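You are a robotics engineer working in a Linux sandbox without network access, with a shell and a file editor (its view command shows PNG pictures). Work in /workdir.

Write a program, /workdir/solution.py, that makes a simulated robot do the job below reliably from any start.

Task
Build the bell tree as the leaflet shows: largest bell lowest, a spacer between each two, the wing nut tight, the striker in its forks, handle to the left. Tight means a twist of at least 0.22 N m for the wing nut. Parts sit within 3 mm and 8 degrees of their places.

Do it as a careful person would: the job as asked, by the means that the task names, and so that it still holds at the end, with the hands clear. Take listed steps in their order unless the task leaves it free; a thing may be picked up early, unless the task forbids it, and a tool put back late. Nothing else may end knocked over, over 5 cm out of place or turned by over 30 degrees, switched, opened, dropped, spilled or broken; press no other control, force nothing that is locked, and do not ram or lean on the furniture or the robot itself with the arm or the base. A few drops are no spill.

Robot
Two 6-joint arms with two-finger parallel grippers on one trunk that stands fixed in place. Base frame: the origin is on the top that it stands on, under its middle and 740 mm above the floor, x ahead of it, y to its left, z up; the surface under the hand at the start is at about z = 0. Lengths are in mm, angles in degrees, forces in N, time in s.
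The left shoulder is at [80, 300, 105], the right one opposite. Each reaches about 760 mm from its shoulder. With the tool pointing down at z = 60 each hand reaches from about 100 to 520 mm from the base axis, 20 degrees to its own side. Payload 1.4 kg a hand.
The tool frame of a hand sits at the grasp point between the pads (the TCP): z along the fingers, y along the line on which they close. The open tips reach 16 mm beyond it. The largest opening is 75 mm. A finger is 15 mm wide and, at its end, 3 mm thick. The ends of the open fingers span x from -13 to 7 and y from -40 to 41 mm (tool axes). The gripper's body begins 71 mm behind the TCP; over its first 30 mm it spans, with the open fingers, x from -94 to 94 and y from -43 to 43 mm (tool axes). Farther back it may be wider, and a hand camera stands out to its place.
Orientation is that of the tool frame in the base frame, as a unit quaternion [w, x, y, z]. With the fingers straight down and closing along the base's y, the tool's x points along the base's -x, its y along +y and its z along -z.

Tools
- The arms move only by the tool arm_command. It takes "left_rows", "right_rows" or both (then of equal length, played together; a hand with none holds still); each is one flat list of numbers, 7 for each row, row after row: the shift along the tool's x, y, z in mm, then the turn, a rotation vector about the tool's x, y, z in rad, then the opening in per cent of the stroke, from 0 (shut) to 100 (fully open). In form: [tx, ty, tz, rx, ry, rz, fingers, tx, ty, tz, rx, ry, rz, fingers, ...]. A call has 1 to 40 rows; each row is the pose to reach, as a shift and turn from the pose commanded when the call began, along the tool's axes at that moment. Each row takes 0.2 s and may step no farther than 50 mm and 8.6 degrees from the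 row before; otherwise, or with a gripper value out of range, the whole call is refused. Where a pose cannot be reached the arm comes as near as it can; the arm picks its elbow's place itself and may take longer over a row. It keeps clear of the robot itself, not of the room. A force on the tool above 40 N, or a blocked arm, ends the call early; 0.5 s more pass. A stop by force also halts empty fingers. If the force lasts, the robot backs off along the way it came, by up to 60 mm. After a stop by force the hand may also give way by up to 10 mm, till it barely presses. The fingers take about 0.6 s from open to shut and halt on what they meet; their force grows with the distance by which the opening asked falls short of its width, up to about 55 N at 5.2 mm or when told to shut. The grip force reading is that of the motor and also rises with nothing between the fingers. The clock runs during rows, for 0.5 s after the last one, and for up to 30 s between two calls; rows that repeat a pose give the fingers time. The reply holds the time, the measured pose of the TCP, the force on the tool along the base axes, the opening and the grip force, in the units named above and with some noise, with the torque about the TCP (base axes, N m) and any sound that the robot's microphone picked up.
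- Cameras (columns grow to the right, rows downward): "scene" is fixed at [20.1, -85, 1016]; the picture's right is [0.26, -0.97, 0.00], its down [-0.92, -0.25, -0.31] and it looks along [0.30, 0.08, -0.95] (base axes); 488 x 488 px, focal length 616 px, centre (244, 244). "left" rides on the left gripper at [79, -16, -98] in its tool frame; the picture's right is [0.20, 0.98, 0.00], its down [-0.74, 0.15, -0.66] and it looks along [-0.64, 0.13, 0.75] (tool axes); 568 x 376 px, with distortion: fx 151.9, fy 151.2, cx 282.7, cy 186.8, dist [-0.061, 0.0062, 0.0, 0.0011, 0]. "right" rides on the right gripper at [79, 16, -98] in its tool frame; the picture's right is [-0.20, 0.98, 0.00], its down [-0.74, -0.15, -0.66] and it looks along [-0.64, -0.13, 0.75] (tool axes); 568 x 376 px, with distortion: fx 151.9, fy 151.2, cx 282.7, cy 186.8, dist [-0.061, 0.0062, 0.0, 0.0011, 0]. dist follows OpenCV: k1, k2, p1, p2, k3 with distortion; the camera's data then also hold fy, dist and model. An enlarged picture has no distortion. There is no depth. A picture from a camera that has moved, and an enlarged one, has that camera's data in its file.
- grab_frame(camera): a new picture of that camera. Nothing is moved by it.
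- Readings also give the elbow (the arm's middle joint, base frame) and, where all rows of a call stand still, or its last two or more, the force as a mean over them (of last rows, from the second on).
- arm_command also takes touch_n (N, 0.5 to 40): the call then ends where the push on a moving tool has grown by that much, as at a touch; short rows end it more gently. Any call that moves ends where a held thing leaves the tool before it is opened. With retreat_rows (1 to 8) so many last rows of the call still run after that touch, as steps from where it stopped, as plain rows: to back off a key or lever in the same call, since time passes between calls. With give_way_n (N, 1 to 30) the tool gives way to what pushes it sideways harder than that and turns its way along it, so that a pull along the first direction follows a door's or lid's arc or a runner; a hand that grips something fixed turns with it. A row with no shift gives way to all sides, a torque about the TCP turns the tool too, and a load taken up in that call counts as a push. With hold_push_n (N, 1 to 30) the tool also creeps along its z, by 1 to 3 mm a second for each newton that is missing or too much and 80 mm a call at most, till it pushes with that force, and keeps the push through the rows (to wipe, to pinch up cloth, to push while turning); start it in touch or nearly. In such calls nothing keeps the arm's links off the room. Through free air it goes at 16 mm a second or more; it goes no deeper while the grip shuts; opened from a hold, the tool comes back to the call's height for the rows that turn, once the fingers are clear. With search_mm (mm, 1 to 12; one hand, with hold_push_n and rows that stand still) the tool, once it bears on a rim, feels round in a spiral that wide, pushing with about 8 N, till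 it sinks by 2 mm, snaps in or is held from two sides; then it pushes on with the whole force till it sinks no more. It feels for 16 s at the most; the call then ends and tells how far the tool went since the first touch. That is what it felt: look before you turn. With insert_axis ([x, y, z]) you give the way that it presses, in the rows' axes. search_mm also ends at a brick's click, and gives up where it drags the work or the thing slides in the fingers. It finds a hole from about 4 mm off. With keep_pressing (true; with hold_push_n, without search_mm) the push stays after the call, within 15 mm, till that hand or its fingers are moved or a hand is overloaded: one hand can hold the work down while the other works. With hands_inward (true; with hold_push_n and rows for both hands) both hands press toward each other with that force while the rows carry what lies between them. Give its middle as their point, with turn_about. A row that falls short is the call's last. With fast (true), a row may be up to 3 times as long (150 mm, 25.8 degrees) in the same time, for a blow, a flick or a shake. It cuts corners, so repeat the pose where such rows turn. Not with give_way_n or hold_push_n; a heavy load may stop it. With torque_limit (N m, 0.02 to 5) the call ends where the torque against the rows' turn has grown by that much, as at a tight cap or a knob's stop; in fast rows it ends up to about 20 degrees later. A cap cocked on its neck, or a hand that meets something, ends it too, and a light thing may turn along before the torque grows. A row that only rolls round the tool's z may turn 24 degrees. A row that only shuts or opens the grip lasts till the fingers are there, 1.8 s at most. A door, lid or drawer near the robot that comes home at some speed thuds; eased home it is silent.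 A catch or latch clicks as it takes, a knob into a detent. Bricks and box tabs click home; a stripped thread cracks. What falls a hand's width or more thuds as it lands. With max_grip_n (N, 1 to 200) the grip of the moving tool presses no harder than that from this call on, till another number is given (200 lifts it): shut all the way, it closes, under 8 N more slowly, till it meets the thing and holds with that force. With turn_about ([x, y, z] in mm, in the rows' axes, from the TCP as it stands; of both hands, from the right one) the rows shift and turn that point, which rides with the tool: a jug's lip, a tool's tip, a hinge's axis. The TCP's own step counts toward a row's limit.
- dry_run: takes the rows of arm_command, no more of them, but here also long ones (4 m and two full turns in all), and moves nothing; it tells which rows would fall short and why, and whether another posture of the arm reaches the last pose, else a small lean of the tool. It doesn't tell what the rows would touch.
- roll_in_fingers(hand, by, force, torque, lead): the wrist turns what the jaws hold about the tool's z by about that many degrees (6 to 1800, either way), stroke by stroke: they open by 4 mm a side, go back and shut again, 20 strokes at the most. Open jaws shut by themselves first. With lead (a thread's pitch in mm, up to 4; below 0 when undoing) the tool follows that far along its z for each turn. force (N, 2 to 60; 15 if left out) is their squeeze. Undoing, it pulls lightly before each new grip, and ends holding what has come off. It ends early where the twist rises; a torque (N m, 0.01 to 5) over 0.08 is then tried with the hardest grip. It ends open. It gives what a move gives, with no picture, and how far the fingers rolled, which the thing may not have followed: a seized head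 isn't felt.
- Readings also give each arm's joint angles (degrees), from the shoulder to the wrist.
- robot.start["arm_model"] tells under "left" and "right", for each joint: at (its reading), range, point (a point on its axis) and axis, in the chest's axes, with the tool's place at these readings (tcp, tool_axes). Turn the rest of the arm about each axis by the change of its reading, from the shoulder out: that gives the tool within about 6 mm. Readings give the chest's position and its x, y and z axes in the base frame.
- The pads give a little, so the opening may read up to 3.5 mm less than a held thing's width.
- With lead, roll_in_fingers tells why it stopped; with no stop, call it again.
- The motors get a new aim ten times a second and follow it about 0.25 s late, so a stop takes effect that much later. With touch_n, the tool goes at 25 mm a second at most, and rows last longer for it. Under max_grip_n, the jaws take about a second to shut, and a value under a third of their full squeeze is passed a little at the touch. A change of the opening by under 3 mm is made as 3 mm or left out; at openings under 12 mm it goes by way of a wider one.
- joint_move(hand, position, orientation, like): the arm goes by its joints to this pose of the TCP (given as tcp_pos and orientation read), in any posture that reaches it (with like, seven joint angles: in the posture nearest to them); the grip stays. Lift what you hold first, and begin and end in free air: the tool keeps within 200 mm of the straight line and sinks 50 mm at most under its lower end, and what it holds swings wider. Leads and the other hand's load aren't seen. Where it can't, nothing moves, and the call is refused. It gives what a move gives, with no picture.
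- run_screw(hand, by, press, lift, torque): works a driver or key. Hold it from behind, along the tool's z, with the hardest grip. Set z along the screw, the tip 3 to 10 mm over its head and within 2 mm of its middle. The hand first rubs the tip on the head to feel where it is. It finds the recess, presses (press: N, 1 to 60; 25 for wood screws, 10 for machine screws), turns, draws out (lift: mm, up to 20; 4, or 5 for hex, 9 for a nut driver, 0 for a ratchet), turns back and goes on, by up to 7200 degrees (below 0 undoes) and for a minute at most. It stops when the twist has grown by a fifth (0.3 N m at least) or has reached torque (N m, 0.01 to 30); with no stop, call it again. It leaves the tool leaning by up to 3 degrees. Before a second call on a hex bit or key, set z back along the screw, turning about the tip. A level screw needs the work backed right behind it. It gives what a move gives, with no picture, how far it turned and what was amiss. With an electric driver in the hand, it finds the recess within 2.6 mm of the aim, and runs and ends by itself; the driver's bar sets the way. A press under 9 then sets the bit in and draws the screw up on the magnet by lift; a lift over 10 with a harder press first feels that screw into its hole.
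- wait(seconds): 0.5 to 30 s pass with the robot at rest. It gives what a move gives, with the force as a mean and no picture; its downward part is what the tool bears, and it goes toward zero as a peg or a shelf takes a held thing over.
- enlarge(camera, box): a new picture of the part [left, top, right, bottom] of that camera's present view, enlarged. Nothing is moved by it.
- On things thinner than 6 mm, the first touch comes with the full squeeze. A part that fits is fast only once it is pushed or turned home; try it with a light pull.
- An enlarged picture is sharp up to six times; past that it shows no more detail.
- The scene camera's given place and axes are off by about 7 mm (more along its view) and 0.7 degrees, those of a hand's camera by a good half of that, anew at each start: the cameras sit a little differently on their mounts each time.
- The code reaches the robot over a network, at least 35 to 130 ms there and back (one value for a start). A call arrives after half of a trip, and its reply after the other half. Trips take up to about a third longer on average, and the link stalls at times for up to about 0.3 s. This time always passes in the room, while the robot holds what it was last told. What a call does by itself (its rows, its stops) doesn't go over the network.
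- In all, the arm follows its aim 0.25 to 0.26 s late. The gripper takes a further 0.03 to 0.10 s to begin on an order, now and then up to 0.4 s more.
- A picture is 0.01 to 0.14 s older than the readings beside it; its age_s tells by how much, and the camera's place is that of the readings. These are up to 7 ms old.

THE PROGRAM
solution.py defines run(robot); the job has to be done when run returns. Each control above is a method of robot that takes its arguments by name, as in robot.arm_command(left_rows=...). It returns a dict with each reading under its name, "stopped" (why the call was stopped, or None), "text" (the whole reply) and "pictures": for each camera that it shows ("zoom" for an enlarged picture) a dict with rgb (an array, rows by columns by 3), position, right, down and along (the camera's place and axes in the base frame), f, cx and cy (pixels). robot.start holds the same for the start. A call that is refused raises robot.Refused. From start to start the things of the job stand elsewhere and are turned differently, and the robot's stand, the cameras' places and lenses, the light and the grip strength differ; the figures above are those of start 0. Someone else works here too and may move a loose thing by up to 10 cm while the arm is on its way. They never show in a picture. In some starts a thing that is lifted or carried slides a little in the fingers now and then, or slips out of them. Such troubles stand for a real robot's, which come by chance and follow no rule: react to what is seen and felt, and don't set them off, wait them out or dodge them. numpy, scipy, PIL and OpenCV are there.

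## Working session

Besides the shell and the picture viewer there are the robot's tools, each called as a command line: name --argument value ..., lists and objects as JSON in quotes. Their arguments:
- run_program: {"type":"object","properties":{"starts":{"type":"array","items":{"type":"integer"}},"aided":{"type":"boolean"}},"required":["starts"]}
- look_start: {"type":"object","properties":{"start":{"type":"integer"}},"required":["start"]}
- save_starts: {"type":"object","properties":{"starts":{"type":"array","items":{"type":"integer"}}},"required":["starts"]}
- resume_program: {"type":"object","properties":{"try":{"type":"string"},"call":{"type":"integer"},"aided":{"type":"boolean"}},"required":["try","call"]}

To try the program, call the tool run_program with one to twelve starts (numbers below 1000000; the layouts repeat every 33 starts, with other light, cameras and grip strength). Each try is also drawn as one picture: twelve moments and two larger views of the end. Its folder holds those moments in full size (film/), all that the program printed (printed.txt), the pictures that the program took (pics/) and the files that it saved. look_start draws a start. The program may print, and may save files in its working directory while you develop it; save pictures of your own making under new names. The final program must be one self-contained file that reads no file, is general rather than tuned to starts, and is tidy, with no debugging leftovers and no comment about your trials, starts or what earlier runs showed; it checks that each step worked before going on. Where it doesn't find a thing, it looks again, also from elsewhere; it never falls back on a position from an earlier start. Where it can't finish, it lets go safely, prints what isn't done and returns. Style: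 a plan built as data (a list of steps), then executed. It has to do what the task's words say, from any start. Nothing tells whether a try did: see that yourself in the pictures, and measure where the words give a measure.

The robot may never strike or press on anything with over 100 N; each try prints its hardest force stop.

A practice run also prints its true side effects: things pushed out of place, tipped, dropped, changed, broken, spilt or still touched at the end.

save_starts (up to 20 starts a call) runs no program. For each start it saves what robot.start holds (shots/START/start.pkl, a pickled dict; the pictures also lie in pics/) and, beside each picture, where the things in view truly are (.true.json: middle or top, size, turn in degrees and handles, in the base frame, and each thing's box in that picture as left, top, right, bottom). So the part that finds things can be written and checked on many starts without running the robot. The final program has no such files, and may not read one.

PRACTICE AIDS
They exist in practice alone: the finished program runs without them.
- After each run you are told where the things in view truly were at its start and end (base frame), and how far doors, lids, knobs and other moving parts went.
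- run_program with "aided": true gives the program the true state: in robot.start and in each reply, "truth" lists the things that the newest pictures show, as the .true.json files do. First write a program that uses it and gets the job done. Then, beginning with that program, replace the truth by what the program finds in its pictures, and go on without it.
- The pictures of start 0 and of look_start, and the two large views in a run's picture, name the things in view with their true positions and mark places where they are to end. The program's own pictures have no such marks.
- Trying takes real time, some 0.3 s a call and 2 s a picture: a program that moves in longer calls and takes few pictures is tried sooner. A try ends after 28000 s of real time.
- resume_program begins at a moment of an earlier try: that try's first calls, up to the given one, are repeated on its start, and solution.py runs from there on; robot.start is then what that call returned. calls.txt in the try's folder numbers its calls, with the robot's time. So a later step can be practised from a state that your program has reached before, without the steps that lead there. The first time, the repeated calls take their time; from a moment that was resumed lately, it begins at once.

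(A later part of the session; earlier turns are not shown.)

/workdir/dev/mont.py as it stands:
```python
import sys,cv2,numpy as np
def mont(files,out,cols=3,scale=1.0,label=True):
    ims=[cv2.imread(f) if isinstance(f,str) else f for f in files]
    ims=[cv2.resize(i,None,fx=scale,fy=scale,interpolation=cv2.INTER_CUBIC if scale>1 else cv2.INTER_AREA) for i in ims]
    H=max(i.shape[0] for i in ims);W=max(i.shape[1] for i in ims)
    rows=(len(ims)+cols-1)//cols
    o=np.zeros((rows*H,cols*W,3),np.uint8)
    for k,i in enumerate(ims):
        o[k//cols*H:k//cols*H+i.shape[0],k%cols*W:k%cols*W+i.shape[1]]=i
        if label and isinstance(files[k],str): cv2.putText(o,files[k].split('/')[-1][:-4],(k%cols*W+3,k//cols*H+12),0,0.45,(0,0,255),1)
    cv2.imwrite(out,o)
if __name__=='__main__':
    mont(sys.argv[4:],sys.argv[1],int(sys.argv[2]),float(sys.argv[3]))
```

```bash
cd /workdir; cat src/a_geom.py src/b_kin.py src/c_shapes.py
```

```text
import itertools

import cv2
import numpy as np
from scipy.optimize import least_squares
from scipy.sparse.csgraph import dijkstra
from scipy.spatial.transform import Rotation

# Lengths are in mm and angles in degrees.

# ---------------------------------------------------------------- geometry

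X, Y, Z = np.eye(3)
DOWN = np.diag([-1.0, 1.0, -1.0])


def cos(angle):
    return np.cos(np.radians(angle))


def sin(angle):
    return np.sin(np.radians(angle))


def rot_x(a):
    return np.array([[1, 0, 0], [0, cos(a), -sin(a)], [0, sin(a), cos(a)]])


def rot_y(a):
    return np.array([[cos(a), 0, sin(a)], [0, 1, 0], [-sin(a), 0, cos(a)]])


def rot_z(a):
    return np.array([[cos(a), -sin(a), 0], [sin(a), cos(a), 0], [0, 0, 1]])


def turn(vector):
    """The rotation matrix of a rotation vector."""
    return cv2.Rodrigues(np.radians(np.asarray(vector, float)))[0]


def turn_of(matrix):
    """The rotation vector of a rotation matrix."""
    return np.degrees(Rotation.from_matrix(matrix).as_rotvec())


def size(vector):
    return float(np.linalg.norm(vector))


def unit(vector):
    return vector / (np.linalg.norm(vector, axis=-1, keepdims=True) + 1e-12)


def angle_between(a, b):
    return float(np.degrees(np.arctan2(size(np.cross(a, b)), np.dot(a, b))))


def swing(a, b):
    """The least rotation that takes the direction a to the direction b."""
    return turn(unit(np.cross(a, b)) * angle_between(a, b))


def bearing(vector):
    return float(np.degrees(np.arctan2(vector[1], vector[0])))


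def wrap(angle, period=360.0):
    return (angle + period / 2) % period - period / 2


def aim(heading, lean):
    """The tool's axes with the fingers leaning from straight down towards a heading."""
    return rot_z(heading) @ rot_y(-lean) @ DOWN


class Pose:
    """A rigid placement: pose @ pose chains two, pose(points) carries points."""

    def __init__(self, p=(0, 0, 0), R=None):
        self.p = np.array(p, float)
        self.R = np.eye(3) if R is None else np.array(R, float)

    def __call__(self, points):
        return np.asarray(points, float) @ self.R.T + self.p

    def __matmul__(self, other):
        return Pose(self(other.p), self.R @ other.R)

    def inverse(self):
        return Pose(-self.R.T @ self.p, self.R.T)

    def shifted(self, by):
        return Pose(self.p + by, self.R)

    def turned(self, R, about):
        return Pose(R @ (self.p - about) + about, R @ self.R)

    def towards(self, other, share):
        return Pose(self.p + (other.p - self.p) * share, turn(turn_of(other.R @ self.R.T) * share) @ self.R)

    @property
    def yaw(self):
        return bearing(self.R[:, 0])

    @property
    def tilt(self):
        return angle_between(self.R[:, 2], Z)


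# ---------------------------------------------------------------- the arms' kinematics

SIDE = {'left': 1.0, 'right': -1.0}
JOINT_LOW = np.array([-148.0, -88.0, 28.0, -88.0, 2.0, -118.0])
JOINT_HIGH = np.array([173.0, 118.0, 175.0, 88.0, 178.0, 118.0])
UPPER_ARM, FOREARM, WRIST_DROP = 264.0, np.array([245.0, 0.0, 60.0]), 74.0
WRIST_IN_TOOL = np.array([-44.0, 0.0, -166.3])
TIP = np.array([0.0, 0.0, 16.0])


def arm_base(hand):
    return np.array([60.0, 300.0 * SIDE[hand], 105.0])


def arm_chain(hand, q):
    """The shoulder, the elbow, the wrist's first joint and the wrist's middle, and the tool's pose."""
    s = SIDE[hand]
    R = rot_z(-s * q[0])
    points = [arm_base(hand) + R @ (20 * X)]
    for angle, link in ((q[1], UPPER_ARM * Z), (q[2] - 90, FOREARM), (q[3] - 90, -WRIST_DROP * Z)):
        R = R @ rot_y(angle)
        points.append(points[-1] + R @ link)
    R = R @ rot_x(s * (q[4] - 90)) @ rot_z(s * q[5]) @ DOWN
    return points, Pose(points[-1] - R @ WRIST_IN_TOOL, R)


def tool_pose(hand, q):
    return arm_chain(hand, q)[1]


def joints_for(hand, pose):
    """The joint angles that give a tool pose, or None where it lies too far off."""
    s = SIDE[hand]
    wrist = pose(WRIST_IN_TOOL) - arm_base(hand)
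    heading = bearing(wrist)
    M = rot_z(-heading) @ pose.R @ DOWN
    pitch, roll = bearing([M[2, 2], M[0, 2]]), bearing([M[1, 1], M[1, 0]])
    sideways = -np.degrees(np.arcsin(np.clip(M[1, 2], -1, 1)))
    reach = np.array([size(wrist[:2]) - 20 + WRIST_DROP * sin(pitch), wrist[2] + WRIST_DROP * cos(pitch)])
    bend = (UPPER_ARM ** 2 + size(reach) ** 2 - size(FOREARM) ** 2) / (2 * UPPER_ARM * size(reach))
    if abs(bend) > 1:
        return None
    shoulder = 90 - bearing(reach) - np.degrees(np.arccos(bend))
    forearm = bearing(FOREARM[::2]) - bearing(reach - UPPER_ARM * np.array([sin(shoulder), cos(shoulder)]))
    return np.array([-s * heading, shoulder, forearm - shoulder + 90, pitch - forearm + 90, 90 + s * sideways, s * roll])


def joint_room(q):
    """How far the joints are from their nearest end."""
    return -99.0 if q is None else float(min((q - JOINT_LOW).min(), (JOINT_HIGH - q).min()))


# ---------------------------------------------------------------- the parts' shapes

class Piece:
    """A convex piece of a part, with the kind of edge that its outline makes in a picture.

    A piece hides the outlines of the other pieces of its layer and of the layers below.
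    """

    def __init__(self, points, edge, layer=0, weight=1.0):
        self.points = np.asarray(points, float)
        self.edge, self.layer, self.weight = edge, layer, weight


def lathe(profile, count=48, centre=(0, 0, 0)):
    """Points on the rings (radius, height) of a round body."""
    a = np.arange(count) * 360.0 / count
    return np.vstack([np.c_[r * cos(a), r * sin(a), np.full(count, z)] for r, z in profile]) + centre


def block(xs, ys, zs):
    return np.array(list(itertools.product(xs, ys, zs)), float)


def chamfered(radius, low, high, by):
    return [(radius - by, low), (radius, low + by), (radius, high - by), (radius - by, high)]


BELL_WIDTHS = (96, 88, 80, 72, 64, 56)
BOSS_HEIGHT, BOSS_RADIUS, BELL_BORE_LENGTH, BORE_RADIUS = 9.0, 10.0, 11.0, 4.5
SPACER_HEIGHT, SPACER_RADIUS = 10.0, 9.5
HUB_HEIGHT, HUB_RADIUS = 11.5, 8.5
PLATE = np.array([85.0, 68.5, 14.0])
ROD = np.array([0.0, 13.5, 0.0])
ROD_TOP, THREAD_FOOT, SLEEVE_TOP = 178.0, 166.0, 50.0
FORK_X, FORK_Y, FORK_FLOOR, FORK_TOP = 35.0, -52.5, 24.0, 36.0


def bell_height(width):
    return 11.0 + width / 4


def bell_shape(width):
    """A bell, with the origin at the middle of its rim."""
    top, t = bell_height(width), np.linspace(0, 85, 18)
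    dome = np.c_[width / 2 * cos(t) ** 0.57, (top - BOSS_HEIGHT) * sin(t) ** 1.25]
    return [Piece(lathe(dome, 72), 'gold'),
            Piece(lathe(chamfered(BOSS_RADIUS, top - BOSS_HEIGHT - 1, top, 0.8)), 'gold'),
            Piece(lathe([(BORE_RADIUS, top)]), 'dark', layer=1)]


def spacer_shape():
    return [Piece(lathe(chamfered(SPACER_RADIUS, 0, SPACER_HEIGHT, 0.7)), 'red')]


def nut_shape():
    """The wing nut, with the origin under the middle of its hub and the wings along x."""
    wing = np.array([(7, 2.1), (13, 4.2), (21, 13.8), (21, 20), (20, 21), (14.2, 21), (7, 10.8)])
    wings = [np.array([(side * x, y, z) for x, z in wing for y in (-1.7, 1.7)]) for side in (1, -1)]
    hub = lathe([(7.9, 0), (HUB_RADIUS, 0.6), (8.1, HUB_HEIGHT - 0.6), (7.5, HUB_HEIGHT)])
    return [Piece(points, 'any') for points in (hub, *wings)]


def striker_shape():
    """The striker, with the origin at the middle of its axis, x towards its head and a flat side down."""
    def bar(profile, count):
        return lathe(profile, count)[:, [2, 0, 1]]
    return [Piece(bar([(8.66, -87.5), (8.66, -40.5)], 6), 'dark'),
            Piece(bar(chamfered(8.66, 75.5, 87.5, 1.0), 6), 'gold'),
            Piece(bar([(3, -41), (3, 76)], 16), 'gold')]


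def plate_points():
    ball = unit(block(*[(-1, 0, 1)] * 3)) * 1.5
    x, y, z = PLATE - 1.5
    return (block((-x, x), (-y, y), (1.5, z))[:, None] + ball).reshape(-1, 3)


def fork_pieces():
    pieces = []
    for x in (-FORK_X, FORK_X):
        xs = (x - 4, x + 4)
        pieces.append(block(xs, (FORK_Y - 9, FORK_Y + 9), (PLATE[2], FORK_FLOOR)))
        for s in (-1, 1):
            pieces.append(np.vstack([block(xs, (FORK_Y + 4 * s, FORK_Y + 9 * s), (FORK_FLOOR - 1, FORK_TOP - 4)),
                                     block(xs, (FORK_Y + 7 * s, FORK_Y + 9 * s), (FORK_TOP,))]))
    return [Piece(points, 'bright', layer=1, weight=0.5) for points in pieces]


def rod_piece(low):
    return Piece(lathe([(4, low), (4, ROD_TOP - 1.3), (2.7, ROD_TOP)], 48, ROD), 'any', layer=20)


def stand_shape(covered=SLEEVE_TOP):
    return [Piece(plate_points(), 'dark'), *fork_pieces(),
            Piece(lathe([(18, 18)], 72, ROD), 'bright', layer=1),
            Piece(lathe([(9, 18), (9, SLEEVE_TOP)], 48, ROD), 'any', layer=2, weight=0.5),
            rod_piece(covered)]


# ---------------------------------------------------------------- the gripper's shape

def finger_section(opening, side, z, thickness=None):
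    """The corners of a cut through a finger, in the tool's frame."""
    back, face = 16.0 - z, opening / 2 + 0.2
    return block((5.0, -6.1 - 0.89 * back), (side * face, side * (face + (thickness or 2.75 + 0.18 * back))), (z,))


def finger_tips(opening):
    pieces = []
    for side in (1, -1):
        cuts = [finger_section(opening, side, z) for z in (16, -3, -1, -30)]
        pieces += [Piece(np.vstack(cuts[:2]), 'dark'), Piece(np.vstack(cuts[2:]), None)]
    return pieces


def gripper_bodies(opening):
    """Convex bodies that together cover the gripper as its own camera sees it."""
    bodies = [block((-92, 8), (-64, 64), (-69, -105)), lathe([(34, -100), (34, -200)], 16, (-44, 0, 0))]
    for side in (1, -1):
        knee = finger_section(opening, side, -7)
        bodies.append(np.vstack([finger_section(opening, side, 16), knee]))
        bodies.append(np.vstack([knee, finger_section(opening, side, -55, 28), finger_section(opening, side, -72, 27)]))
    return bodies
```

```bash
cd /workdir; cat src/d_vision.py src/e_arm.py
```

```text
# ---------------------------------------------------------------- pictures

MIXES = {'gold': (0.5, 0.5, -1.0), 'red': (1.0, -1.0, 0.0), 'metal': (1.0, 0.0, -1.0)}


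class View:
    """A picture without distortion and the pose of its camera."""

    def __init__(self, picture, pose=None):
        self.rgb = np.asarray(picture['rgb'], np.float32)
        self.pose = pose or camera_pose(picture)
        self.f = float(picture['f'])
        self.centre = np.array([picture['cx'], picture['cy']], float) - 0.5
        self.shape = self.rgb.shape[:2]
        self.hidden = np.zeros(self.shape, np.uint8)
        self.maps = {}

    def depth(self, points):
        return (np.asarray(points, float) - self.pose.p) @ self.pose.R[:, 2]

    def project(self, points):
        v = (np.asarray(points, float) - self.pose.p) @ self.pose.R
        return v[..., :2] / np.maximum(v[..., 2:], 5.0) * self.f + self.centre

    def rays(self, pixels):
        v = (np.asarray(pixels, float) - self.centre) / self.f
        return unit(np.concatenate([v, np.ones_like(v[..., :1])], -1) @ self.pose.R.T)

    def on_level(self, pixels, height):
        rays = self.rays(pixels)
        return self.pose.p + rays * (height - self.pose.p[2]) / np.minimum(rays[..., 2:], -1e-3)

    def within(self, pixels, border=2):
        pixels = np.asarray(pixels)
        return ((pixels >= border) & (pixels <= np.array(self.shape[::-1]) - 1 - border)).all(-1)

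    def outline(self, points):
        pixels = np.clip(self.project(points), -2e4, 2e4).astype(np.float32)
        return cv2.convexHull(pixels)[:, 0]

    def mask(self, points):
        mask = np.zeros(self.shape, np.uint8)
        if self.depth(points).max() > 5:
            cv2.fillConvexPoly(mask, np.round(self.outline(points) * 8).astype(np.int32), 1, shift=3)
        return mask

    def hide(self, points, margin=2):
        """Leave out of all fits what a convex body covers."""
        disc = cv2.getStructuringElement(cv2.MORPH_ELLIPSE, (2 * margin + 1,) * 2)
        self.hidden |= cv2.dilate(self.mask(points), disc)

    def shown(self, pixels):
        u = np.clip(np.round(pixels).astype(int), 0, np.array(self.shape[::-1]) - 1)
        return self.within(pixels) & (self.hidden[u[..., 1], u[..., 0]] == 0)

    def colour(self, name):
        """How much each pixel has of a colour, whatever its brightness."""
        if name not in self.maps:
            r, g, b = cv2.GaussianBlur(self.rgb, (0, 0), 0.8).transpose(2, 0, 1)
            total = r + g + b + 30
            self.maps.update(gold=(np.minimum(r, g) - b) / total, red=(r - 2 * g + b) / total,
                             blue=(b - r) / total, light=(r + g + b) / 3)
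        return self.maps[name]

    def edge_map(self, edge):
        """A picture that falls by about 1 across an outline of that kind, from inside to outside."""
        key = ('edge', edge)
        if key not in self.maps:
            if edge in MIXES:
                level = cv2.blur(self.rgb.mean(2), (61, 61)) + 30
                image = self.rgb @ np.float32(MIXES[edge]) / level * (3.0 if edge == 'metal' else 1.5)
            elif edge == 'any':
                image = np.sqrt(self.rgb + 10) * 0.35
            else:
                image = np.log(self.rgb.mean(2) + 25) * (1.4 if edge == 'bright' else -1.4)
            self.maps[key] = cv2.GaussianBlur(image, (0, 0), 0.7)
        return self.maps[key]


def camera_pose(picture):
    axes = np.column_stack([picture['right'], picture['down'], picture['along']])
    return Pose(picture['position'], Rotation.from_matrix(axes).as_matrix())


def sample(image, pixels):
    pixels = np.asarray(pixels, np.float32)
    return cv2.remap(image, pixels[..., 0], pixels[..., 1], cv2.INTER_LINEAR, borderMode=cv2.BORDER_REPLICATE)


def inside_by(hull, pixels):
    """How far pixels lie inside a convex outline."""
    along = np.roll(hull, -1, 0) - hull
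    keep = np.linalg.norm(along, axis=1) > 1e-3
    inward = unit(along[keep])[:, ::-1] * [-1, 1]
    return (pixels @ inward.T - (hull[keep] * inward).sum(1)).min(1, initial=1e6)


def trace(view, pieces, pose, spacing=5.0):
    """Points along the visible outline of each piece: (piece, points in the part's frame, pixels, normals)."""
    outlines = []
    for piece in pieces:
        world = pose(piece.points)
        if view.depth(world).min() > 10:
            pixels = view.project(world)
            order = cv2.convexHull(pixels.astype(np.float32), returnPoints=False)[:, 0]
            if len(order) > 2:
                outlines.append((piece, order, pixels[order], view.depth(world[order])))
    traced = []
    for piece, order, hull, depth in outlines:
        if not piece.edge:
            continue
        along = np.roll(hull, -1, 0) - hull
        length = np.linalg.norm(along, axis=1) + 1e-9
        ends = np.cumsum(length)
        count = int(np.clip(ends[-1] / spacing, 12, 400))
        at = (np.arange(count) + 0.5) * ends[-1] / count
        i = np.searchsorted(ends, at)
        j = (i + 1) % len(order)
        share = 1 - (ends[i] - at) / length[i]
        pixels = hull[i] + along[i] * share[:, None]
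        share = (share * depth[i] / (share * depth[i] + (1 - share) * depth[j]))[:, None]
        points = piece.points[order[i]] * (1 - share) + piece.points[order[j]] * share
        normals = unit(along[i])[:, ::-1] * [1, -1]
        keep = view.shown(pixels)
        for other, _, cover, _ in outlines:
            if other is not piece and other.layer >= piece.layer:
                keep &= inside_by(cover, pixels) < -1.5
        if keep.any():
            traced.append((piece, points[keep], pixels[keep], normals[keep]))
    return traced


def edge_offsets(view, edge, pixels, normals, reach):
    """How far along each normal the edge lies, and how strong it is."""
    steps = np.arange(-reach - 1, reach + 1.01, 0.5)
    lines = pixels[:, None] + steps[None, :, None] * normals[:, None]
    across = normals[:, None, ::-1] * [1, -1]
    image = view.edge_map(edge)
    profile = sum(sample(image, lines + across * k) for k in (-1.5, 0, 1.5)) / 3
    fall = profile[:, :-2] - profile[:, 2:]
    fall = np.linalg.norm(fall, axis=2) if edge == 'any' else fall
    steps = steps[1:-1]
    peak = (fall[:, 1:-1] >= fall[:, :-2]) & (fall[:, 1:-1] > fall[:, 2:])
    merit = peak * np.sqrt(np.maximum(fall[:, 1:-1], 0)) * np.exp(-0.7 * (steps[1:-1] / reach) ** 2)
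    i, k = np.arange(len(pixels)), merit.argmax(1) + 1
    a, b, c = fall[i, k - 1], fall[i, k], fall[i, k + 1]
    offsets = steps[k] + np.clip(0.25 * (a - c) / np.minimum(a - 2 * b + c, -1e-6), -0.3, 0.3)
    return offsets, np.where(merit.max(1) > 0, b, 0.0)


class Fit:
    """A part's pose as fitted to pictures, with the share of its outline that was found."""

    def __init__(self, pose, support, count, spread, shares):
        self.pose, self.support, self.count, self.spread, self.shares = pose, support, count, spread, shares


def fit_outline(views, pieces, start, slack, prior=None, anchor=(0, 0, 0), reaches=(10, 6, 4, 2.5, 2, 2)):
    """Move a part until its outline lies on the edges in the pictures.

    slack: how far the anchor (x, y, z) and the turn (about x, y, z) may be from the prior pose.
    """
    prior, pose, firm = prior or start, start, 1 / np.asarray(slack, float) ** 2
    normal, shares = np.diag(firm), {}
    for reach in reaches:
        pivot, rows, misses, weights, shares = pose(anchor), [], [], [], {}
        for view in views:
            for piece, points, pixels, normals in trace(view, pieces, pose):
                offsets, strength = edge_offsets(view, piece.edge, pixels, normals, reach)
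                world = pose(points)
                local = (world - view.pose.p) @ view.pose.R
                slope = np.c_[normals, -(normals * local[:, :2]).sum(1) / local[:, 2]] * view.f / local[:, 2:]
                slope = slope @ view.pose.R.T
                rows.append(np.c_[slope, np.radians(np.cross(world - pivot, slope))])
                misses.append(offsets)
                weights.append(np.clip((strength - 0.02) / 0.06, 0, 1) * piece.weight)
                shares.setdefault(piece, []).extend((strength > 0.03) & (np.abs(offsets) < 1.2))
        if not rows:
            break
        rows, misses, weights = np.vstack(rows), np.concatenate(misses), np.concatenate(weights)
        away = np.r_[pivot - prior(anchor), turn_of(pose.R @ prior.R.T)]
        step = np.zeros(6)
        for scale in (1.0, 0.5, 0.3, 0.25):
            w = weights / (1 + ((misses - rows @ step) / (scale * reach)) ** 2) ** 2 / (0.45 * reach) ** 2
            normal = rows.T @ (rows * w[:, None]) + np.diag(firm)
            step = np.linalg.solve(normal, rows.T @ (w * misses) - firm * away)
        pose = pose.turned(turn(step[3:]), pivot).shifted(step[:3])
    found = np.concatenate([[]] + list(shares.values()))
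    return Fit(pose, found.mean() if len(found) else 0.0, int(found.sum()), np.linalg.inv(normal),
               {piece: float(np.mean(hits)) for piece, hits in shares.items()})


def slide_outline(view, pieces, pose, reach, blur=2.5):
    """Swing a part about the camera, by up to reach pixels, to where its outline meets the most edge."""
    step = max(1, int(blur))
    shifts = block(range(-reach, reach + 1, step), range(-reach, reach + 1, step), [0])[:, :2]
    merit, middle, slopes = np.zeros(len(shifts)), [], {}
    for piece, _, pixels, normals in trace(view, pieces, pose, spacing=8.0):
        if piece.edge not in slopes:
            image = cv2.GaussianBlur(view.edge_map(piece.edge), (0, 0), blur) * blur * 0.3
            slopes[piece.edge] = cv2.Sobel(image, -1, 1, 0), cv2.Sobel(image, -1, 0, 1)
        at = shifts[:, None] + pixels
        du, dv = (np.atleast_3d(sample(image, at)) for image in slopes[piece.edge])
        rise, cross = (du * n[:, :1] + dv * n[:, 1:] for n in (normals, normals[:, ::-1] * [1, -1]))
        fall = np.linalg.norm(rise, axis=2) if piece.edge == 'any' else -rise[..., 0]
        merit += (np.clip(fall - np.linalg.norm(cross, axis=2), 0, 0.5) * view.shown(at)).sum(1) * piece.weight
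        middle.append(pixels)
    if not middle:
        return pose
    middle = np.vstack(middle).mean(0)
    best = shifts[np.argmax(merit * (1 - 0.15 * (shifts ** 2).sum(1) / reach ** 2))]
    return pose.turned(swing(view.rays(middle), view.rays(middle + best)), view.pose.p)


# ---------------------------------------------------------------- one arm: readings, moves and its camera

STROKE = 75.0
PLAY = np.array([0.4, 0.8, 0.9, 0.8, 0.6, 0.65])
ERROR_SIZES = np.array([2, 2, 2, 3, 3, 3, 20, 20, 20, 1, 1, 2, 1.5, 2.5])


class Trouble(Exception):
    """A step did not come off."""


def numbers(values):
    return [float(v) for v in np.ravel(values)]


def true_pose(hand, q, errors):
    """Where the fingers are at some readings, given the errors of the joints, the arm's foot and the gripper."""
    return Pose(errors[6:9], turn([*errors[9:11], 0])) @ tool_pose(hand, q + errors[:6]) @ Pose(errors[11:])


def pose_gap(a, b):
    """One length for how far two poses are apart, a degree counting as a millimetre."""
    return size(np.r_[a(TIP) - b(TIP), turn_of(a.R @ b.R.T)])


class Friction:
    """How far each joint rests from its command: a sag, and a play against the way it last moved."""

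    def __init__(self):
        self.state = np.c_[np.zeros(6), PLAY]
        self.spread = np.tile(np.diag([0.3, 0.15]) ** 2, (6, 1, 1))

    def lag(self, way):
        return self.state[:, 0] - way * self.state[:, 1]

    def doubt(self, sag):
        self.spread[:, 0, 0] += sag ** 2

    def learn(self, lag, way, moved):
        self.spread += np.diag([0.08, 0.02]) ** 2
        surprise = np.clip(lag - self.lag(way), -1.0, 1.0)
        for joint in np.flatnonzero(moved):
            h = np.array([1.0, -way[joint]])
            gain = self.spread[joint] @ h / (h @ self.spread[joint] @ h + 0.16 ** 2)
            self.state[joint] += gain * surprise[joint]
            self.spread[joint] -= np.outer(gain, h @ self.spread[joint])
        self.state[:, 1] = np.clip(self.state[:, 1], 0.3 * PLAY, 2 * PLAY)


class Arm:
    def __init__(self, robot, hand):
        self.robot, self.hand = robot, hand
        self.errors = np.zeros(len(ERROR_SIZES))
        self.friction = Friction()
        self.way = np.zeros(6)
        self.sent = None
        self.load = None
        self.calibrated = False
        self.read(robot.start)
        self.asked_opening = STROKE
        self.lens = robot.start['pictures'][hand]
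        self.mount = Pose([79.0, -16.0 * SIDE[hand], -97.7], self.reading.R.T @ camera_pose(self.lens).R)

    def read(self, reply):
        self.reply = reply
        w, x, y, z = reply[self.hand + '_orientation']
        self.reading = Pose(reply[self.hand + '_tcp_pos'], Rotation.from_quat([x, y, z, w]).as_matrix())
        coarse, fine = np.delete(reply[self.hand + '_joint angles'], 2), joints_for(self.hand, self.reading)
        self.q = fine if fine is not None and np.abs(fine - coarse).max() < 1.5 else coarse
        self.opening = reply[self.hand + '_opening']

    @property
    def pose(self):
        return self.place(self.q)

    def place(self, q):
        return true_pose(self.hand, q, self.errors)

    def solve(self, pose):
        """The readings at which the fingers have this pose, or None."""
        foot = Pose(self.errors[6:9], turn([*self.errors[9:11], 0]))
        q = joints_for(self.hand, foot.inverse() @ pose @ Pose(-self.errors[11:]))
        return None if q is None else q - self.errors[:6]

    def line(self, start, end, step=10.0):
        """The joint path of a straight move, or None where it leaves the arm's reach."""
        count = int(np.ceil(max(size(end.p - start.p) / step, size(turn_of(end.R @ start.R.T)) / 6, 1)))
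        path = [self.solve(start.towards(end, k / count)) for k in range(1, count + 1)]
        return path if min(map(joint_room, path)) > 0.5 else None

    def rows(self, commands):
        back = tool_pose(self.hand, self.sent).inverse()
        steps = [back @ tool_pose(self.hand, q) for q in commands]
        fingers = np.clip(self.asked_opening / STROKE * 100, 0, 100)
        return numbers([[*step.p, *np.radians(turn_of(step.R)), fingers] for step in steps])

    def take_over(self):
        """Command the place where the arm stands, so that the rows have a known start."""
        self.sent, self.way = np.clip(self.q, JOINT_LOW, JOINT_HIGH), np.zeros(6)
        pose = tool_pose(self.hand, self.sent)
        x, y, z, w = Rotation.from_matrix(pose.R).as_quat()
        self.read(self.robot.joint_move(hand=self.hand, position=numbers(pose.p), orientation=numbers([w, x, y, z]),
                                        like=numbers(np.insert(self.sent, 2, 0))))

    def send(self, commands, pace=45.0, hold=1, **options):
        """Play joint commands as rows of at most pace mm."""
        if self.sent is None:
            self.take_over()
        rows = [self.sent]
        for q in commands:
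            q = np.clip(q, JOINT_LOW - 1.5, JOINT_HIGH + 1.5)
            a, b = tool_pose(self.hand, rows[-1]), tool_pose(self.hand, q)
            change = q - rows[-1]
            need = max(size(a.p - b.p) / pace, size(turn_of(a.R @ b.R.T)) / 7.5, np.abs(change).max() / 8, 1)
            count = int(np.ceil(need * (1.15 if need > 2 else 1)))
            rows += [rows[-1] + change * k / count for k in range(1, count + 1)]
        rows = rows[1:] + rows[-1:] * hold
        while rows:
            start = tool_pose(self.hand, self.sent).R
            count = 1
            while count < min(40, len(rows)) and size(turn_of(tool_pose(self.hand, rows[count]).R @ start.T)) < 165:
                count += 1
            self.read(self.robot.arm_command(**{self.hand + '_rows': self.rows(rows[:count])}, **options))
            self.sent, rows = rows[count - 1], rows[count:]
            if self.reply['stopped']:
                self.sent = None
                return False
        return True

    def follow(self, path, pace=45.0, hold=1, free=True, **options):
        """Go through joint readings; each command leads its joint by what the friction holds it back."""
        if self.sent is None:
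            self.take_over()
        begin, turning, commands = self.q, self.q.copy(), [self.sent]
        for q in path:
            moves = (np.abs(q - turning) > 0.12) | ((q - turning) * self.way > 0)
            way = np.where(moves, np.sign(q - turning), self.way)
            lag = self.friction.lag(way)
            if len(commands) == 1:
                commands.append(np.where(way != self.way, begin - self.friction.lag(0.8 * way), self.sent))
            turning, self.way = np.where(moves, q, turning), way
            commands.append(np.where(moves, q - lag, commands[-1]))
        done = self.send(commands[1:], pace, hold, **options)
        if done and free:
            self.friction.doubt(np.abs(self.q - begin).max() / 200)
            self.friction.learn(self.q - self.sent, self.way, (self.q - begin) * self.way > 0.4)
        return done

    def settle(self, goal, within=1.2, tries=6):
        """Nudge the joints till the fingers are at a pose; tells how far they are still off."""
        aim_q = self.solve(goal)
        for _ in range(tries if joint_room(aim_q) > -1 else 0):
            gap = pose_gap(self.pose, goal)
            if gap < within or self.sent is None:
                break
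            miss = aim_q - self.q
            effect = np.array([pose_gap(self.place(self.q + step), self.pose) for step in np.diag(miss)])
            moves = effect > 0.3 * min(gap, 2 * within)
            way = np.where(moves, np.sign(miss), self.way)
            slack = self.friction.lag(way) - (self.q - self.sent)
            change = np.where(way != self.way, 0.8 * miss - 0.8 * slack, miss + 0.04 * way)
            self.way, begin = way, self.q
            if self.send([self.sent + np.clip(change, -3, 3) * moves], hold=1):
                self.friction.learn(self.q - self.sent, way, (self.q - begin) * way > 0.2)
        return pose_gap(self.pose, goal)

    def go(self, goal, pace=30.0, within=None, **options):
        """Move the fingers along a straight line."""
        path = self.line(self.pose, goal, min(pace, 20.0))
        if path is None:
            raise Trouble(f'the {self.hand} arm cannot go straight on')
        done = self.follow(path, max(pace, 20.0), **options)
        if done and within:
            self.settle(goal, within)
        return done

    def grip(self, opening, **options):
        if self.sent is None:
            self.take_over()
        self.asked_opening = opening
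        self.send([self.sent], hold=2, **options)
        return self.opening

    def rest(self, seconds=0.5):
        self.read(self.robot.wait(seconds=seconds))

    def camera(self, q=None):
        return self.place(self.q if q is None else q) @ self.mount

    def look(self, points, margin=1.15):
        """An enlarged picture that takes in some points."""
        local = self.camera().inverse()(np.atleast_2d(points))
        flat = np.clip(local[:, :2] / np.maximum(local[:, 2:], 10.0), -2.2, 2.2)
        r2 = np.minimum((flat ** 2).sum(1, keepdims=True), 5.0)
        k1, k2 = self.lens['dist'][:2]
        pixels = flat * (1 + k1 * r2 + k2 * r2 ** 2) * self.lens['f'] + [self.lens['cx'], self.lens['cy']]
        box = box_around(pixels, self.lens['rgb'].shape, margin)
        return View(self.robot.enlarge(camera=self.hand, box=box)['pictures']['zoom'], self.camera())

    def mask_gripper(self, view):
        for body in gripper_bodies(self.opening):
            view.hide(self.pose(body), 3)
        return view

    def sight(self, opening):
        """A test for which points, given in the tool's frame, the camera shows past the gripper."""
        view = View({'rgb': np.zeros((200, 300, 3)), 'f': 95, 'cx': 150, 'cy': 100}, self.mount)
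        for body in gripper_bodies(opening):
            view.hide(body, 3)
        return lambda points: view.shown(view.project(points)) & (view.depth(points) > 40)

    def find_fingertips(self):
        """Set the camera's place on the hand right by where it sees the open fingertips."""
        pieces = finger_tips(self.opening)
        view = self.look(self.pose([(0, y, z) for y in (-50, 50) for z in (22, -8)]))
        view.pose = self.mount
        fits = []
        for nearer in (0, 8, -8):
            start = slide_outline(view, pieces, Pose(-nearer * self.mount.R[:, 2]), 40)
            fits.append(fit_outline([view], pieces, start, [9, 9, 9, 0.02, 0.02, 0.02], reaches=(12, 8, 5, 3, 2, 2)))
        best = max(fits, key=lambda fit: fit.count)
        if best.support > 0.8:
            self.mount = self.mount.shifted(-best.pose.p)
        return best.support > 0.8


def box_around(pixels, shape, margin):
    """A box with the picture's proportions, enlarged six times at most."""
    whole = np.array(shape[1::-1], float)
    low, high = np.clip(pixels.min(0), 0, whole), np.clip(pixels.max(0), 0, whole)
    half = whole / 2 * np.clip(((high - low) / whole).max() * margin, 1 / 6, 1)
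    middle = np.clip((low + high) / 2, half, whole - half)
    return [int(round(v)) for v in np.r_[middle - half, middle + half]]
```

```bash
cd /workdir; cat src/f_plan.py src/g_things.py dev/exp.py dev/lib.py
```

```text
# ---------------------------------------------------------------- keeping clear

def solid(pose, middle, half=(0, 0), height=(0, 0), radius=0.0):
    """An upright prism over a rectangle whose corners are rounded by a radius."""
    return np.r_[pose(np.r_[middle, 0])[:2], np.mean(height), cos(pose.yaw), sin(pose.yaw), half,
                 np.ptp(height) / 2, radius]


def gaps_to(solids, points):
    """The distance of each point to each solid."""
    d = points[..., None, :] - solids[:, :3]
    c, s = solids[:, 3], solids[:, 4]
    u = np.maximum(np.abs(d[..., 0] * c + d[..., 1] * s) - solids[:, 5], 0)
    v = np.maximum(np.abs(d[..., 1] * c - d[..., 0] * s) - solids[:, 6], 0)
    side, top = np.hypot(u, v) - solids[:, 8], np.abs(d[..., 2]) - solids[:, 7]
    return np.hypot(np.maximum(side, 0), np.maximum(top, 0)) + np.minimum(np.maximum(side, top), 0)


def robot_solids():
    origin = Pose()
    solids = [solid(origin, (0, 0), height=(0, 1100), radius=32), solid(origin, (0, 0), height=(0, 60), radius=58)]
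    for hand in SIDE:
        foot = arm_base(hand)[:2]
        solids += [solid(origin, foot, (40, 104), (0, 42)), solid(origin, foot, height=(0, 145), radius=52)]
    return solids


FINGER_BALLS = np.array([(2.5, 2, 13.5, 2.5), (-4, 2, 13.5, 2.5), (1, 3, 4, 4), (-12, 3, 4, 4), (-1, 4, -8, 6),
                         (-21, 4, -8, 6), (-5, 9, -27, 10), (-33, 9, -27, 10), (-9, 14, -54, 15), (-42, 14, -54, 15),
                         (-74, 14, -62, 15)])
BODY_BALLS = np.array([(x, y, -88, 19) for x in (-12, -44, -76) for y in (-46, -15, 15, 46)] +
                      [(-44, 0, -122, 36), (-44, 0, -162, 38)])


def hand_balls(arm, opening):
    """Balls (x, y, z, radius) in the tool's frame that cover the gripper and its camera."""
    fingers = FINGER_BALLS + [0, opening / 2, 0, 0]
    eye = np.array([79.0, -16.0 * SIDE[arm.hand], -98.0])
    stalk = [(*(eye + ([-10, 0, -125] - eye) * share), 8) for share in (0.3, 0.5, 0.7)]
    return np.vstack([fingers, fingers * [1, -1, 1, 1], BODY_BALLS, [(*eye, 19)], stalk])


def link_balls(arm, q):
    shoulder, elbow, wrist, middle = arm_chain(arm.hand, q + arm.errors[:6])[0]
    upper = [(*(shoulder + (elbow - shoulder) * share), 42) for share in (0.4, 0.6, 0.8, 1)]
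    fore = [(*(elbow + (wrist - elbow) * share), 50) for share in (0.2, 0.4, 0.6, 0.8)]
    return np.array([*upper, *fore, (*wrist, 40), (*middle, 40)])


def carried(pose, balls):
    return np.c_[pose(balls[:, :3]), balls[:, 3]]


def ball_gap(a, b):
    return (np.linalg.norm(a[:, None, :3] - b[:, :3], axis=2) - a[:, 3:] - b[:, 3]).min()


class Space:
    """The room that an arm has, with its fingers at some opening and with what it holds."""

    def __init__(self, arm, other, solids, opening, load=()):
        self.arm, self.solids = arm, np.array(solids + robot_solids())
        self.hand = np.vstack([hand_balls(arm, opening), np.reshape(load, (-1, 4))])
        self.other = np.vstack([link_balls(other, other.q), carried(other.pose, hand_balls(other, other.opening))])
        self.other[:, 3] += 12

    def room(self, q, table=True):
        """The least gap between the arm at these readings and anything else."""
        if joint_room(q) < 0.5:
            return -99.0
        links, hand = link_balls(self.arm, q), carried(self.arm.place(q), self.hand)
        balls = np.vstack([hand, links[1:]])
        gaps = [(gaps_to(self.solids, balls[:, :3]) - balls[:, 3:]).min(), ball_gap(balls, self.other),
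                ball_gap(hand, links[:3])]
        floor = balls[:, 2] - balls[:, 3]
        return min(*gaps, floor.min() if table else floor[2 * len(FINGER_BALLS):len(self.hand)].min())

    def room_at(self, pose, table=True):
        return self.room(self.arm.solve(pose), table)

    def passable(self, a, b, need):
        count = int(np.ceil(joint_distance(a, b) / 20)) + 1
        shares = sorted(np.arange(1, count) / count, key=lambda share: abs(share - 0.5))
        return all(self.room(q) > need(q) for q in (a + (b - a) * share for share in shares))

    def route(self, goal, margin=22.0):
        """Joint readings that lead to a goal in the clear, by way of poses drawn at random where need be."""
        ends = [(self.arm.place(q).p, self.room(q)) for q in (self.arm.q, goal)]

        def need(q):
            p = self.arm.place(q).p
            return min(margin, *(room - 3 + 0.25 * size(p - end) for end, room in ends))

        nodes, blocked, clear = [self.arm.q, goal], set(), set()
        random = np.random.RandomState(0)
        for _ in range(5):
            cost = np.array([[joint_distance(a, b) + 80 for a in nodes] for b in nodes])
            while True:
                for i, j in blocked:
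                    cost[i, j] = cost[j, i] = 0
                before = dijkstra(cost, indices=0, return_predecessors=True)[1]
                if before[1] < 0:
                    break
                path = [1]
                while path[0]:
                    path.insert(0, before[path[0]])
                for hop in sorted(set(zip(path, path[1:])) - clear):
                    if not self.passable(nodes[hop[0]], nodes[hop[1]], need):
                        blocked.add(hop)
                        break
                    clear.add(hop)
                else:
                    return [nodes[i] for i in path[1:]]
            drawn = (self.detour(nodes[0], goal, random) for _ in range(400))
            nodes += itertools.islice((q for q in drawn if joint_room(q) > 3 and self.room(q) > need(q)), 20)
        return None

    def detour(self, a, b, random):
        pose = self.arm.place(a + (b - a) * np.clip(random.uniform(-0.3, 1.3), 0, 1))
        outward = unit((pose.p - arm_base(self.arm.hand)) * [1, 1, 0])
        shift = Z * random.uniform(10, 220) + outward * random.uniform(-130, 70) + random.normal(0, 20, 3)
        level = pose.towards(Pose(pose.p, aim(bearing(outward), 35)), random.uniform(0, 1))
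        return self.arm.solve(level.shifted(shift))


def joint_distance(a, b):
    return size((a - b) * [8, 7, 7, 4, 3, 2])


# ---------------------------------------------------------------- the things of the job

class Part:
    """A loose part. Its frame has z along its bore; seat and top are where it bears and is borne on in the stack."""

    def __init__(self, kind, pose, width=0):
        self.kind, self.pose, self.width = kind, pose, width
        if kind == 'bell':
            self.shape, self.top = bell_shape(width), bell_height(width)
            self.seat, self.neck = self.top - BELL_BORE_LENGTH, self.top - BOSS_HEIGHT
        elif kind == 'spacer':
            self.shape, self.seat, self.neck, self.top = spacer_shape(), 0.0, 0.0, SPACER_HEIGHT
        elif kind == 'nut':
            self.shape, self.seat, self.neck, self.top = nut_shape(), 0.0, 1.0, HUB_HEIGHT
        else:
            self.shape, self.seat, self.neck, self.top = striker_shape(), 0.0, 0.0, 0.0
        self.points = np.vstack([piece.points for piece in self.shape])

    def __str__(self):
        return f'{self.width} mm bell' if self.kind == 'bell' else self.kind

    def solids(self):
        if self.kind == 'bell' and self.pose.tilt < 10:
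            foot, r = self.pose.p[2], self.width / 2
            rings = ((r, 0.45 * self.neck), (0.85 * r, 0.75 * self.neck), (0.6 * r, self.neck - 1), (BOSS_RADIUS, self.top))
            return [solid(self.pose, (0, 0), height=(foot, foot + top), radius=radius) for radius, top in rings]
        world = self.pose(self.points)
        middle, sides, yaw = cv2.minAreaRect(np.float32(world[:, :2]))
        return [solid(Pose([*middle, 0], rot_z(yaw)), (0, 0), np.array(sides) / 2, (world[:, 2].min(), world[:, 2].max()))]

    def balls(self):
        """Balls in its own frame that cover it."""
        if self.kind == 'bell':
            ring = lathe([(self.width / 2 - 9, 8)], 12)
            return np.vstack([np.c_[ring, np.full(len(ring), 10.0)], [(0, 0, self.top - 10, 14)]])
        if self.kind == 'striker':
            return np.array([(x, 0, 0, 9 if x < -40 or x > 75 else 5) for x in np.linspace(-81, 81, 15)])
        return np.array([(0, 0, self.top / 2, 10.5)] + [(x, 0, 15, 7) for x in (-15, 15) if self.kind == 'nut'])


class Stand:
    def __init__(self, pose):
        self.pose, self.stack = pose, []

    def level(self, count=None):
        """The height on which the next part will bear, or the one after so many."""
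        return SLEEVE_TOP + sum(part.top - part.seat for part in self.stack[:count])

    def place_for(self, part, count=None):
        """A part's pose in the stand's frame as the next in the stack, or after so many."""
        return Pose(ROD + Z * (self.level(count) - part.seat))

    def shape(self):
        pieces = stand_shape(self.level())
        for count, part in enumerate(self.stack):
            place = self.place_for(part, count)
            pieces += [Piece(place(piece.points), piece.edge, 3 + count, 0.3 * piece.weight)
                       for piece in part.shape if piece.layer == 0]
        return pieces

    def solids(self, rod=True):
        rod_at = ROD[:2]
        solids = [solid(self.pose, (0, 0), PLATE[:2], (0, PLATE[2])),
                  *(solid(self.pose, (x, FORK_Y), (4, 9), (0, FORK_TOP)) for x in (-FORK_X, FORK_X)),
                  solid(self.pose, rod_at, height=(0, self.level()), radius=BOSS_RADIUS)]
        for count, part in enumerate(self.stack):
            part.pose = self.pose @ self.place_for(part, count)
            solids += part.solids() if part.kind == 'bell' else []
        return solids + [solid(self.pose, rod_at, height=(0, ROD_TOP), radius=4)] * rod


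def leaflet_solids(pose):
    """The leaflet's easel as steps; its frame lies under the middle of its front edge, with y to the back."""
    return [solid(pose, (0, (front + 200) / 2), (215, (200 - front) / 2), (0, top))
            for front, top in ((0, 70), (20, 140), (42, 210), (64, 270))]


import sys; sys.path.insert(0,'/workdir/dev')
from lib import *
import time
def calibrate(arms, sightings, stand):
    n=len(ERROR_SIZES); hands=[a.hand for a in arms]; top=ROD+Z*120
    def misses(x):
        place=Pose([x[-3],x[-2],0],rot_z(x[-1])); out=[x[:-3]/np.tile(ERROR_SIZES,len(arms))]
        for i,hand in enumerate(hands):
            home=Pose([380,290*SIDE[hand],80],DOWN); out.append((true_pose(hand,joints_for(hand,home),x[i*n:i*n+n]).p-home.p)/4)
        for hand,q,seen in sightings:
            i=hands.index(hand); got=true_pose(hand,q,x[i*n:i*n+n])@seen
            out+=[(got(top)-place(top))/1.2,turn_of(got.R@place.R.T)/0.3]
        return np.concatenate(out)
    r=least_squares(misses,np.r_[np.concatenate([a.errors for a in arms]),stand.pose.p[:2],stand.pose.yaw])
    for i,a in enumerate(arms): a.errors=r.x[i*n:i*n+n]
    stand.pose=Pose([*r.x[-3:-1],0],rot_z(r.x[-1]))
    return np.abs(r.fun[n*len(arms):]).max()
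class W:
    def __init__(s,robot,k=0):
        if 'left' not in robot.start.get('pictures',{}) or 'right' not in robot.start['pictures']:
            st=pickle.load(open(f'/workdir/shots/{k}/start.pkl','rb')); now=robot.wait(seconds=0.5); robot.start=st
        else: now=robot.start
        s.robot=robot; s.arms={h:Arm(robot,h) for h in SIDE}; s.n=0; s.parts=[]; s.sight=[]
        for a in s.arms.values(): a.read(now)
        th={}
        for c in ('scene','left','right'):
            for t in json.load(open(f'/workdir/shots/{k}/pics/000_{c}.true.json'))['things']: th[(t['name'],tuple(t['centre']))]=t
        s.other=[]
        for t in th.values():
            P=Pose(t['centre'][:2]+[0],rot_z(t['yaw']))
            if t['name']=='leaflet': s.leaflet=P@Pose([0,-96.5,0])
            elif 'stand' in t['name']: s.stand=Stand(P)
            elif 'bell' in t['name']: s.parts.append(Part('bell',P,int(t['size'][0])))
            elif t['name']=='spacer': s.parts.append(Part('spacer',P))
            elif t['name']=='wing nut' and t['tilt']<5: s.parts.append(Part('nut',P))
            else: s.other.append((t,solid(P,(0,0),np.array(t['size'][:2])/2+2,(0,21))))
    def solids(s,but=None,rod=True): return s.stand.solids(rod)+leaflet_solids(s.leaflet)+[x for p in s.parts if p is not but for x in p.solids()]+[o for t,o in s.other]
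    def space(s,arm,but=None,rod=True,opening=None,load=()):
        return Space(arm,[a for a in s.arms.values() if a is not arm][0],s.solids(but,rod),arm.asked_opening if opening is None else opening,load)
    def travel(s,arm,pose,but=None,load=(),within=None):
        r=s.space(arm,but,load=load).route(arm.solve(pose))
        if r is None: raise Trouble('no route')
        arm.follow(r,hold=2)
        if within: return arm.settle(pose,within)
    def save(s,tag,im): s.n+=1; cv2.imwrite(f'{s.n:03d}_{tag}.png',im)
    def keep(s,name): pickle.dump(dict(arms={h:(a.errors,a.mount.p,a.friction.state,a.sent,a.way,a.asked_opening) for h,a in s.arms.items()},stand=(s.stand.pose.p,s.stand.pose.R),stack=[(p.kind,p.width) for p in s.stand.stack],parts=[(p.kind,p.width,p.pose.p,p.pose.R) for p in s.parts],held=(s.held.p,s.held.R) if hasattr(s,'held') else None),open(name,'wb'))
    def restore(s,name):
        d=pickle.load(open(name,'rb'))
        for h,a in s.arms.items(): a.errors,a.mount.p,a.friction.state,a.sent,a.way,a.asked_opening=d['arms'][h]
        s.stand.pose=Pose(*d['stand']); s.stand.stack=[Part(k,Pose(),w) for k,w in d['stack']]; s.parts=[Part(k,Pose(p,R),w) for k,w,p,R in d['parts']]
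        if d['held']: s.held=Pose(*d['held'])
    def stand_fit(s,arm,rough):
        S=s.stand.shape(); T=s.stand.pose
        v=arm.mask_gripper(arm.look(T(np.vstack([S[0].points[::20],ROD+Z*178])),1.5 if rough else 1.15))
        fits=[]
        for d in ([(0,0),(4,0),(-4,0),(0,15),(0,-15)] if rough else [(0,0)]):
            p=T.turned(rot_z(d[0]),T.p).shifted(d[1]*v.pose.R[:,2])
            p=slide_outline(v,S[:1],p,45 if rough else 12,3)
            f=fit_outline([v],S[:-1],p,[15,15,15,3,3,3],anchor=(0,0,20),reaches=(12,8,6,4,3))
            p=f.pose
            fits.append(fit_outline([v],S,p,[15,15,15,3,3,3],anchor=(0,0,20),reaches=(6,4,3,2,2,2)))
        f=max(fits,key=lambda f:f.count); s.save('stand',draw(v,S,f.pose,2))
        return f,v
    def calib(s,arm,n=5):
        rs=np.random.RandomState(2); sees=arm.sight(75); T=s.stand.pose; used=[]
        keys=T(np.vstack([block((-85,85),(-68,68),(7,)),[ROD+Z*z for z in (60,120,178)]]))
        for i in range(n):
            sp=s.space(arm); c=[]; out=bearing(T.p-arm_base(arm.hand))
            for _ in range(300):
                h=out+rs.uniform(-55,55); pose=Pose(T(ROD)+Z*rs.uniform(130,300)-rot_z(h)@[rs.uniform(10,220),rs.uniform(-40,40),0],aim(h,rs.uniform(0,45))); q=arm.solve(pose)
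                if joint_room(q)<4 or sp.room(q)<(60 if i==0 else 40): continue
                vis=sees(pose.inverse()(keys)).mean(); dist=size(pose(arm.mount.p)-T.p)
                c.append((vis*3-dist/200+min([size(q-u) for u in used]+[45])/30,pose,q,vis,dist))
            _,pose,q,vis,dist=max(c,key=lambda x:x[0]); used.append(q)
            s.travel(arm,pose)
            if i==0: print('tips',arm.find_fingertips(),arm.mount.p)
            f,v=s.stand_fit(arm,i<1)
            if f.support>0.7: s.sight.append((arm.hand,arm.q,arm.pose.inverse()@f.pose))
            top=ROD+Z*178
            print(arm.hand,q.round(),'vis %.2f d %d sup %.2f %d'%(vis,dist,f.support,f.count),'pred err',f.pose(top)-s.stand.pose(top),turn_of(f.pose.R@s.stand.pose.R.T),end=' ')
            print('res %.1f'%calibrate(list(s.arms.values()),s.sight,s.stand)); T=s.stand.pose
        print(arm.errors,s.stand.pose.p,s.stand.pose.yaw)
    def park(s,arm):
        h=20*SIDE[arm.hand]; s.travel(arm,Pose(arm_base(arm.hand)*[1,1,0]+rot_z(h)@[230,0,190],aim(h,25)))
    def part_fit(s,arm,part,tag='part',slack=(8,8,6,.5,.5,.01),slide=60):
        v=arm.mask_gripper(arm.look(part.pose(np.vstack([part.points,part.points*[1,1,0]+[14,14,0],part.points*[1,1,0]-[14,14,0]])),1.25))
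        p=slide_outline(v,[x for x in part.shape if x.layer==0],part.pose,slide,3) if slide else part.pose
        p=Pose(p.p,part.pose.R)
        slack=list(slack); slack[5]=4 if part.kind=='nut' else slack[5]
        f=fit_outline([v],part.shape,p,slack,prior=part.pose,anchor=(0,0,part.top-5),reaches=(16,10,6,4,2.5,2,2))
        s.save(tag,draw(v,part.shape,f.pose,2)); return f,v
def grasp_pose(part,heading,lean,up=1.5):
    R=aim(heading,lean); corner=part.pose([0,0,part.neck+up])+rot_z(heading)@[1.0,0,0]
    return Pose(corner-R@[5,0,16],R)
def pick(w,arm,part,heading,lean,force=None):
    arm.asked_opening=40
    g=grasp_pose(part,heading,lean); w.travel(arm,g.shifted(Z*45),within=3)
    f,v=w.part_fit(arm,part); print('seen',f.pose.p-part.pose.p,'sup %.2f'%f.support); part.pose=Pose(f.pose.p,rot_z(f.pose.yaw))
    g=grasp_pose(part,heading,lean); arm.go(g.shifted(Z*3),within=1.2); 
    f,v=w.part_fit(arm,part,slide=10); print('seen2',f.pose.p-part.pose.p,'sup %.2f'%f.support); part.pose=Pose(f.pose.p,rot_z(f.pose.yaw))
    g=grasp_pose(part,heading,lean); arm.settle(g,1.0,3); print('at',arm.pose(TIP)-g(TIP))
    arm.friction.doubt(.5)
    arm.grip(0,**({'max_grip_n':force} if force else {})); print('grip',arm.opening,arm.reply[arm.hand+'_grip_force'],arm.pose(TIP)-g(TIP))
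    held=arm.pose.inverse()@part.pose
    arm.go(g.shifted(Z*50)); part.pose=arm.pose@held
    f,v=w.part_fit(arm,part,'held',slack=(3,3,3,4,4,.01),slide=0); print('held',f.pose([0,0,part.top-5])-part.pose([0,0,part.top-5]),'tilt',turn_of(f.pose.R@part.pose.R.T),'sup %.2f'%f.support,arm.opening)
    w.parts.remove(part)
    return arm.pose.inverse()@f.pose
def tr(arm,name):
    return [(t['centre'],t['tilt'],t['yaw']) for t in (arm.robot.enlarge(camera='scene',box=[100,100,400,400]).get('truth') or []) if name in t['name']]
def thread(w,arm,part,held,heading,drop=10):
    T=w.stand.pose; load=carried(held,part.balls())
    def at(z): return T@Pose(ROD+Z*(z-part.seat),rot_z(heading-T.yaw))@Pose(R=rot_z(-bearing((held.inverse().R)[:,2])))@held.inverse()
    high=ROD_TOP+part.seat+22
    w.travel(arm,at(high),load=load,within=3)
    S=w.stand.shape(); v=arm.mask_gripper(arm.look(T(np.vstack([S[0].points[::20],ROD+Z*178])),1.1))
    z=arm.mask_gripper(arm.look(np.vstack([T(ROD+Z*150),(arm.pose@held)(part.points)]),1.1))
    f=fit_outline([z],part.shape,arm.pose@held,(2,2,2,3,3,.01),anchor=(0,0,part.top-5),reaches=(8,4,2.5,2,2)); h2=arm.pose.inverse()@f.pose
    print('held change',h2([0,0,part.top-5])-held([0,0,part.top-5]),turn_of(h2.R@held.R.T),'sup %.2f'%f.support); held=h2; im=draw(z,part.shape,f.pose,2)
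    for u in (v,z): u.hide(f.pose(part.points),2)
    g=fit_outline([v,z],S,T,[4,4,3,.6,.6,.6],anchor=(0,0,90),reaches=(14,8,5,3,2,2))
    print('stand',g.pose(ROD+Z*178)-T(ROD+Z*178),turn_of(g.pose.R@T.R.T),'sup %.2f'%g.support,'rod %.2f'%g.shares.get(S[-1] if not w.stand.stack else [p for p in S if p.layer==20][0],0))
    w.save('rod',draw(z,S,g.pose,2,im)); w.save('stand',draw(v,S,g.pose,2)); T=g.pose
    arm.go(at(ROD_TOP+5),within=1.0); print('above',arm.pose(TIP)-at(ROD_TOP+5)(TIP),arm.reply[arm.hand+'_ft_force'])
    for zz in (ROD_TOP-3,ROD_TOP-12,(ROD_TOP+w.stand.level())/2,w.stand.level()+drop):
        arm.go(at(zz),pace=8,free=False); e=arm.pose(TIP)-at(zz)(TIP); print('  z',zz,e,arm.reply[arm.hand+'_ft_force'],arm.reply['stopped'],arm.opening)
        if zz<ROD_TOP-10 and e[2]>6: print('STUCK'); return False
    w.save('down',draw(arm.look((arm.pose@held)(part.points),1.3),[],T,1))
    arm.grip(34); print(arm.reply['text'].split('\n')[-3:])
    w.stand.stack.append(part)
    p=arm.pose; back=Pose(p.p-rot_z(heading)@[35,0,0]+Z*25,p.R); arm.go(back); return True
import glob,sys,pickle,json
sys.path.insert(0,'/workdir/dev')
for _f in sorted(glob.glob('/workdir/src/*.py')): exec(compile(open(_f).read(),_f,'exec'))
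from mont import mont
np.set_printoptions(precision=2,suppress=True,linewidth=170)
def draw(view,pieces,pose,s=2,im=None,col=(0,0,255),crop=False):
    if im is None:
        im=view.rgb[:,:,::-1].copy(); im[view.hidden>0]=im[view.hidden>0]*0.8+[50,0,50]
        im=cv2.resize(im.clip(0,255).astype(np.uint8),None,fx=s,fy=s,interpolation=cv2.INTER_CUBIC)
    allp=[]
    for piece,P,u,n in trace(view,pieces,pose):
        off,st=edge_offsets(view,piece.edge,u,n,2); allp.append(u)
        for a,o,t in zip(u,off,st): cv2.circle(im,tuple(int(v) for v in (a+.5)*s),1,(0,255,0) if t>.03 and abs(o)<1.2 else col,-1)
    if crop and allp:
        u=np.vstack(allp)*s; a=np.maximum(u.min(0)-20,0).astype(int); b=(u.max(0)+20).astype(int); im=im[a[1]:b[1],a[0]:b[0]]
    return im
```

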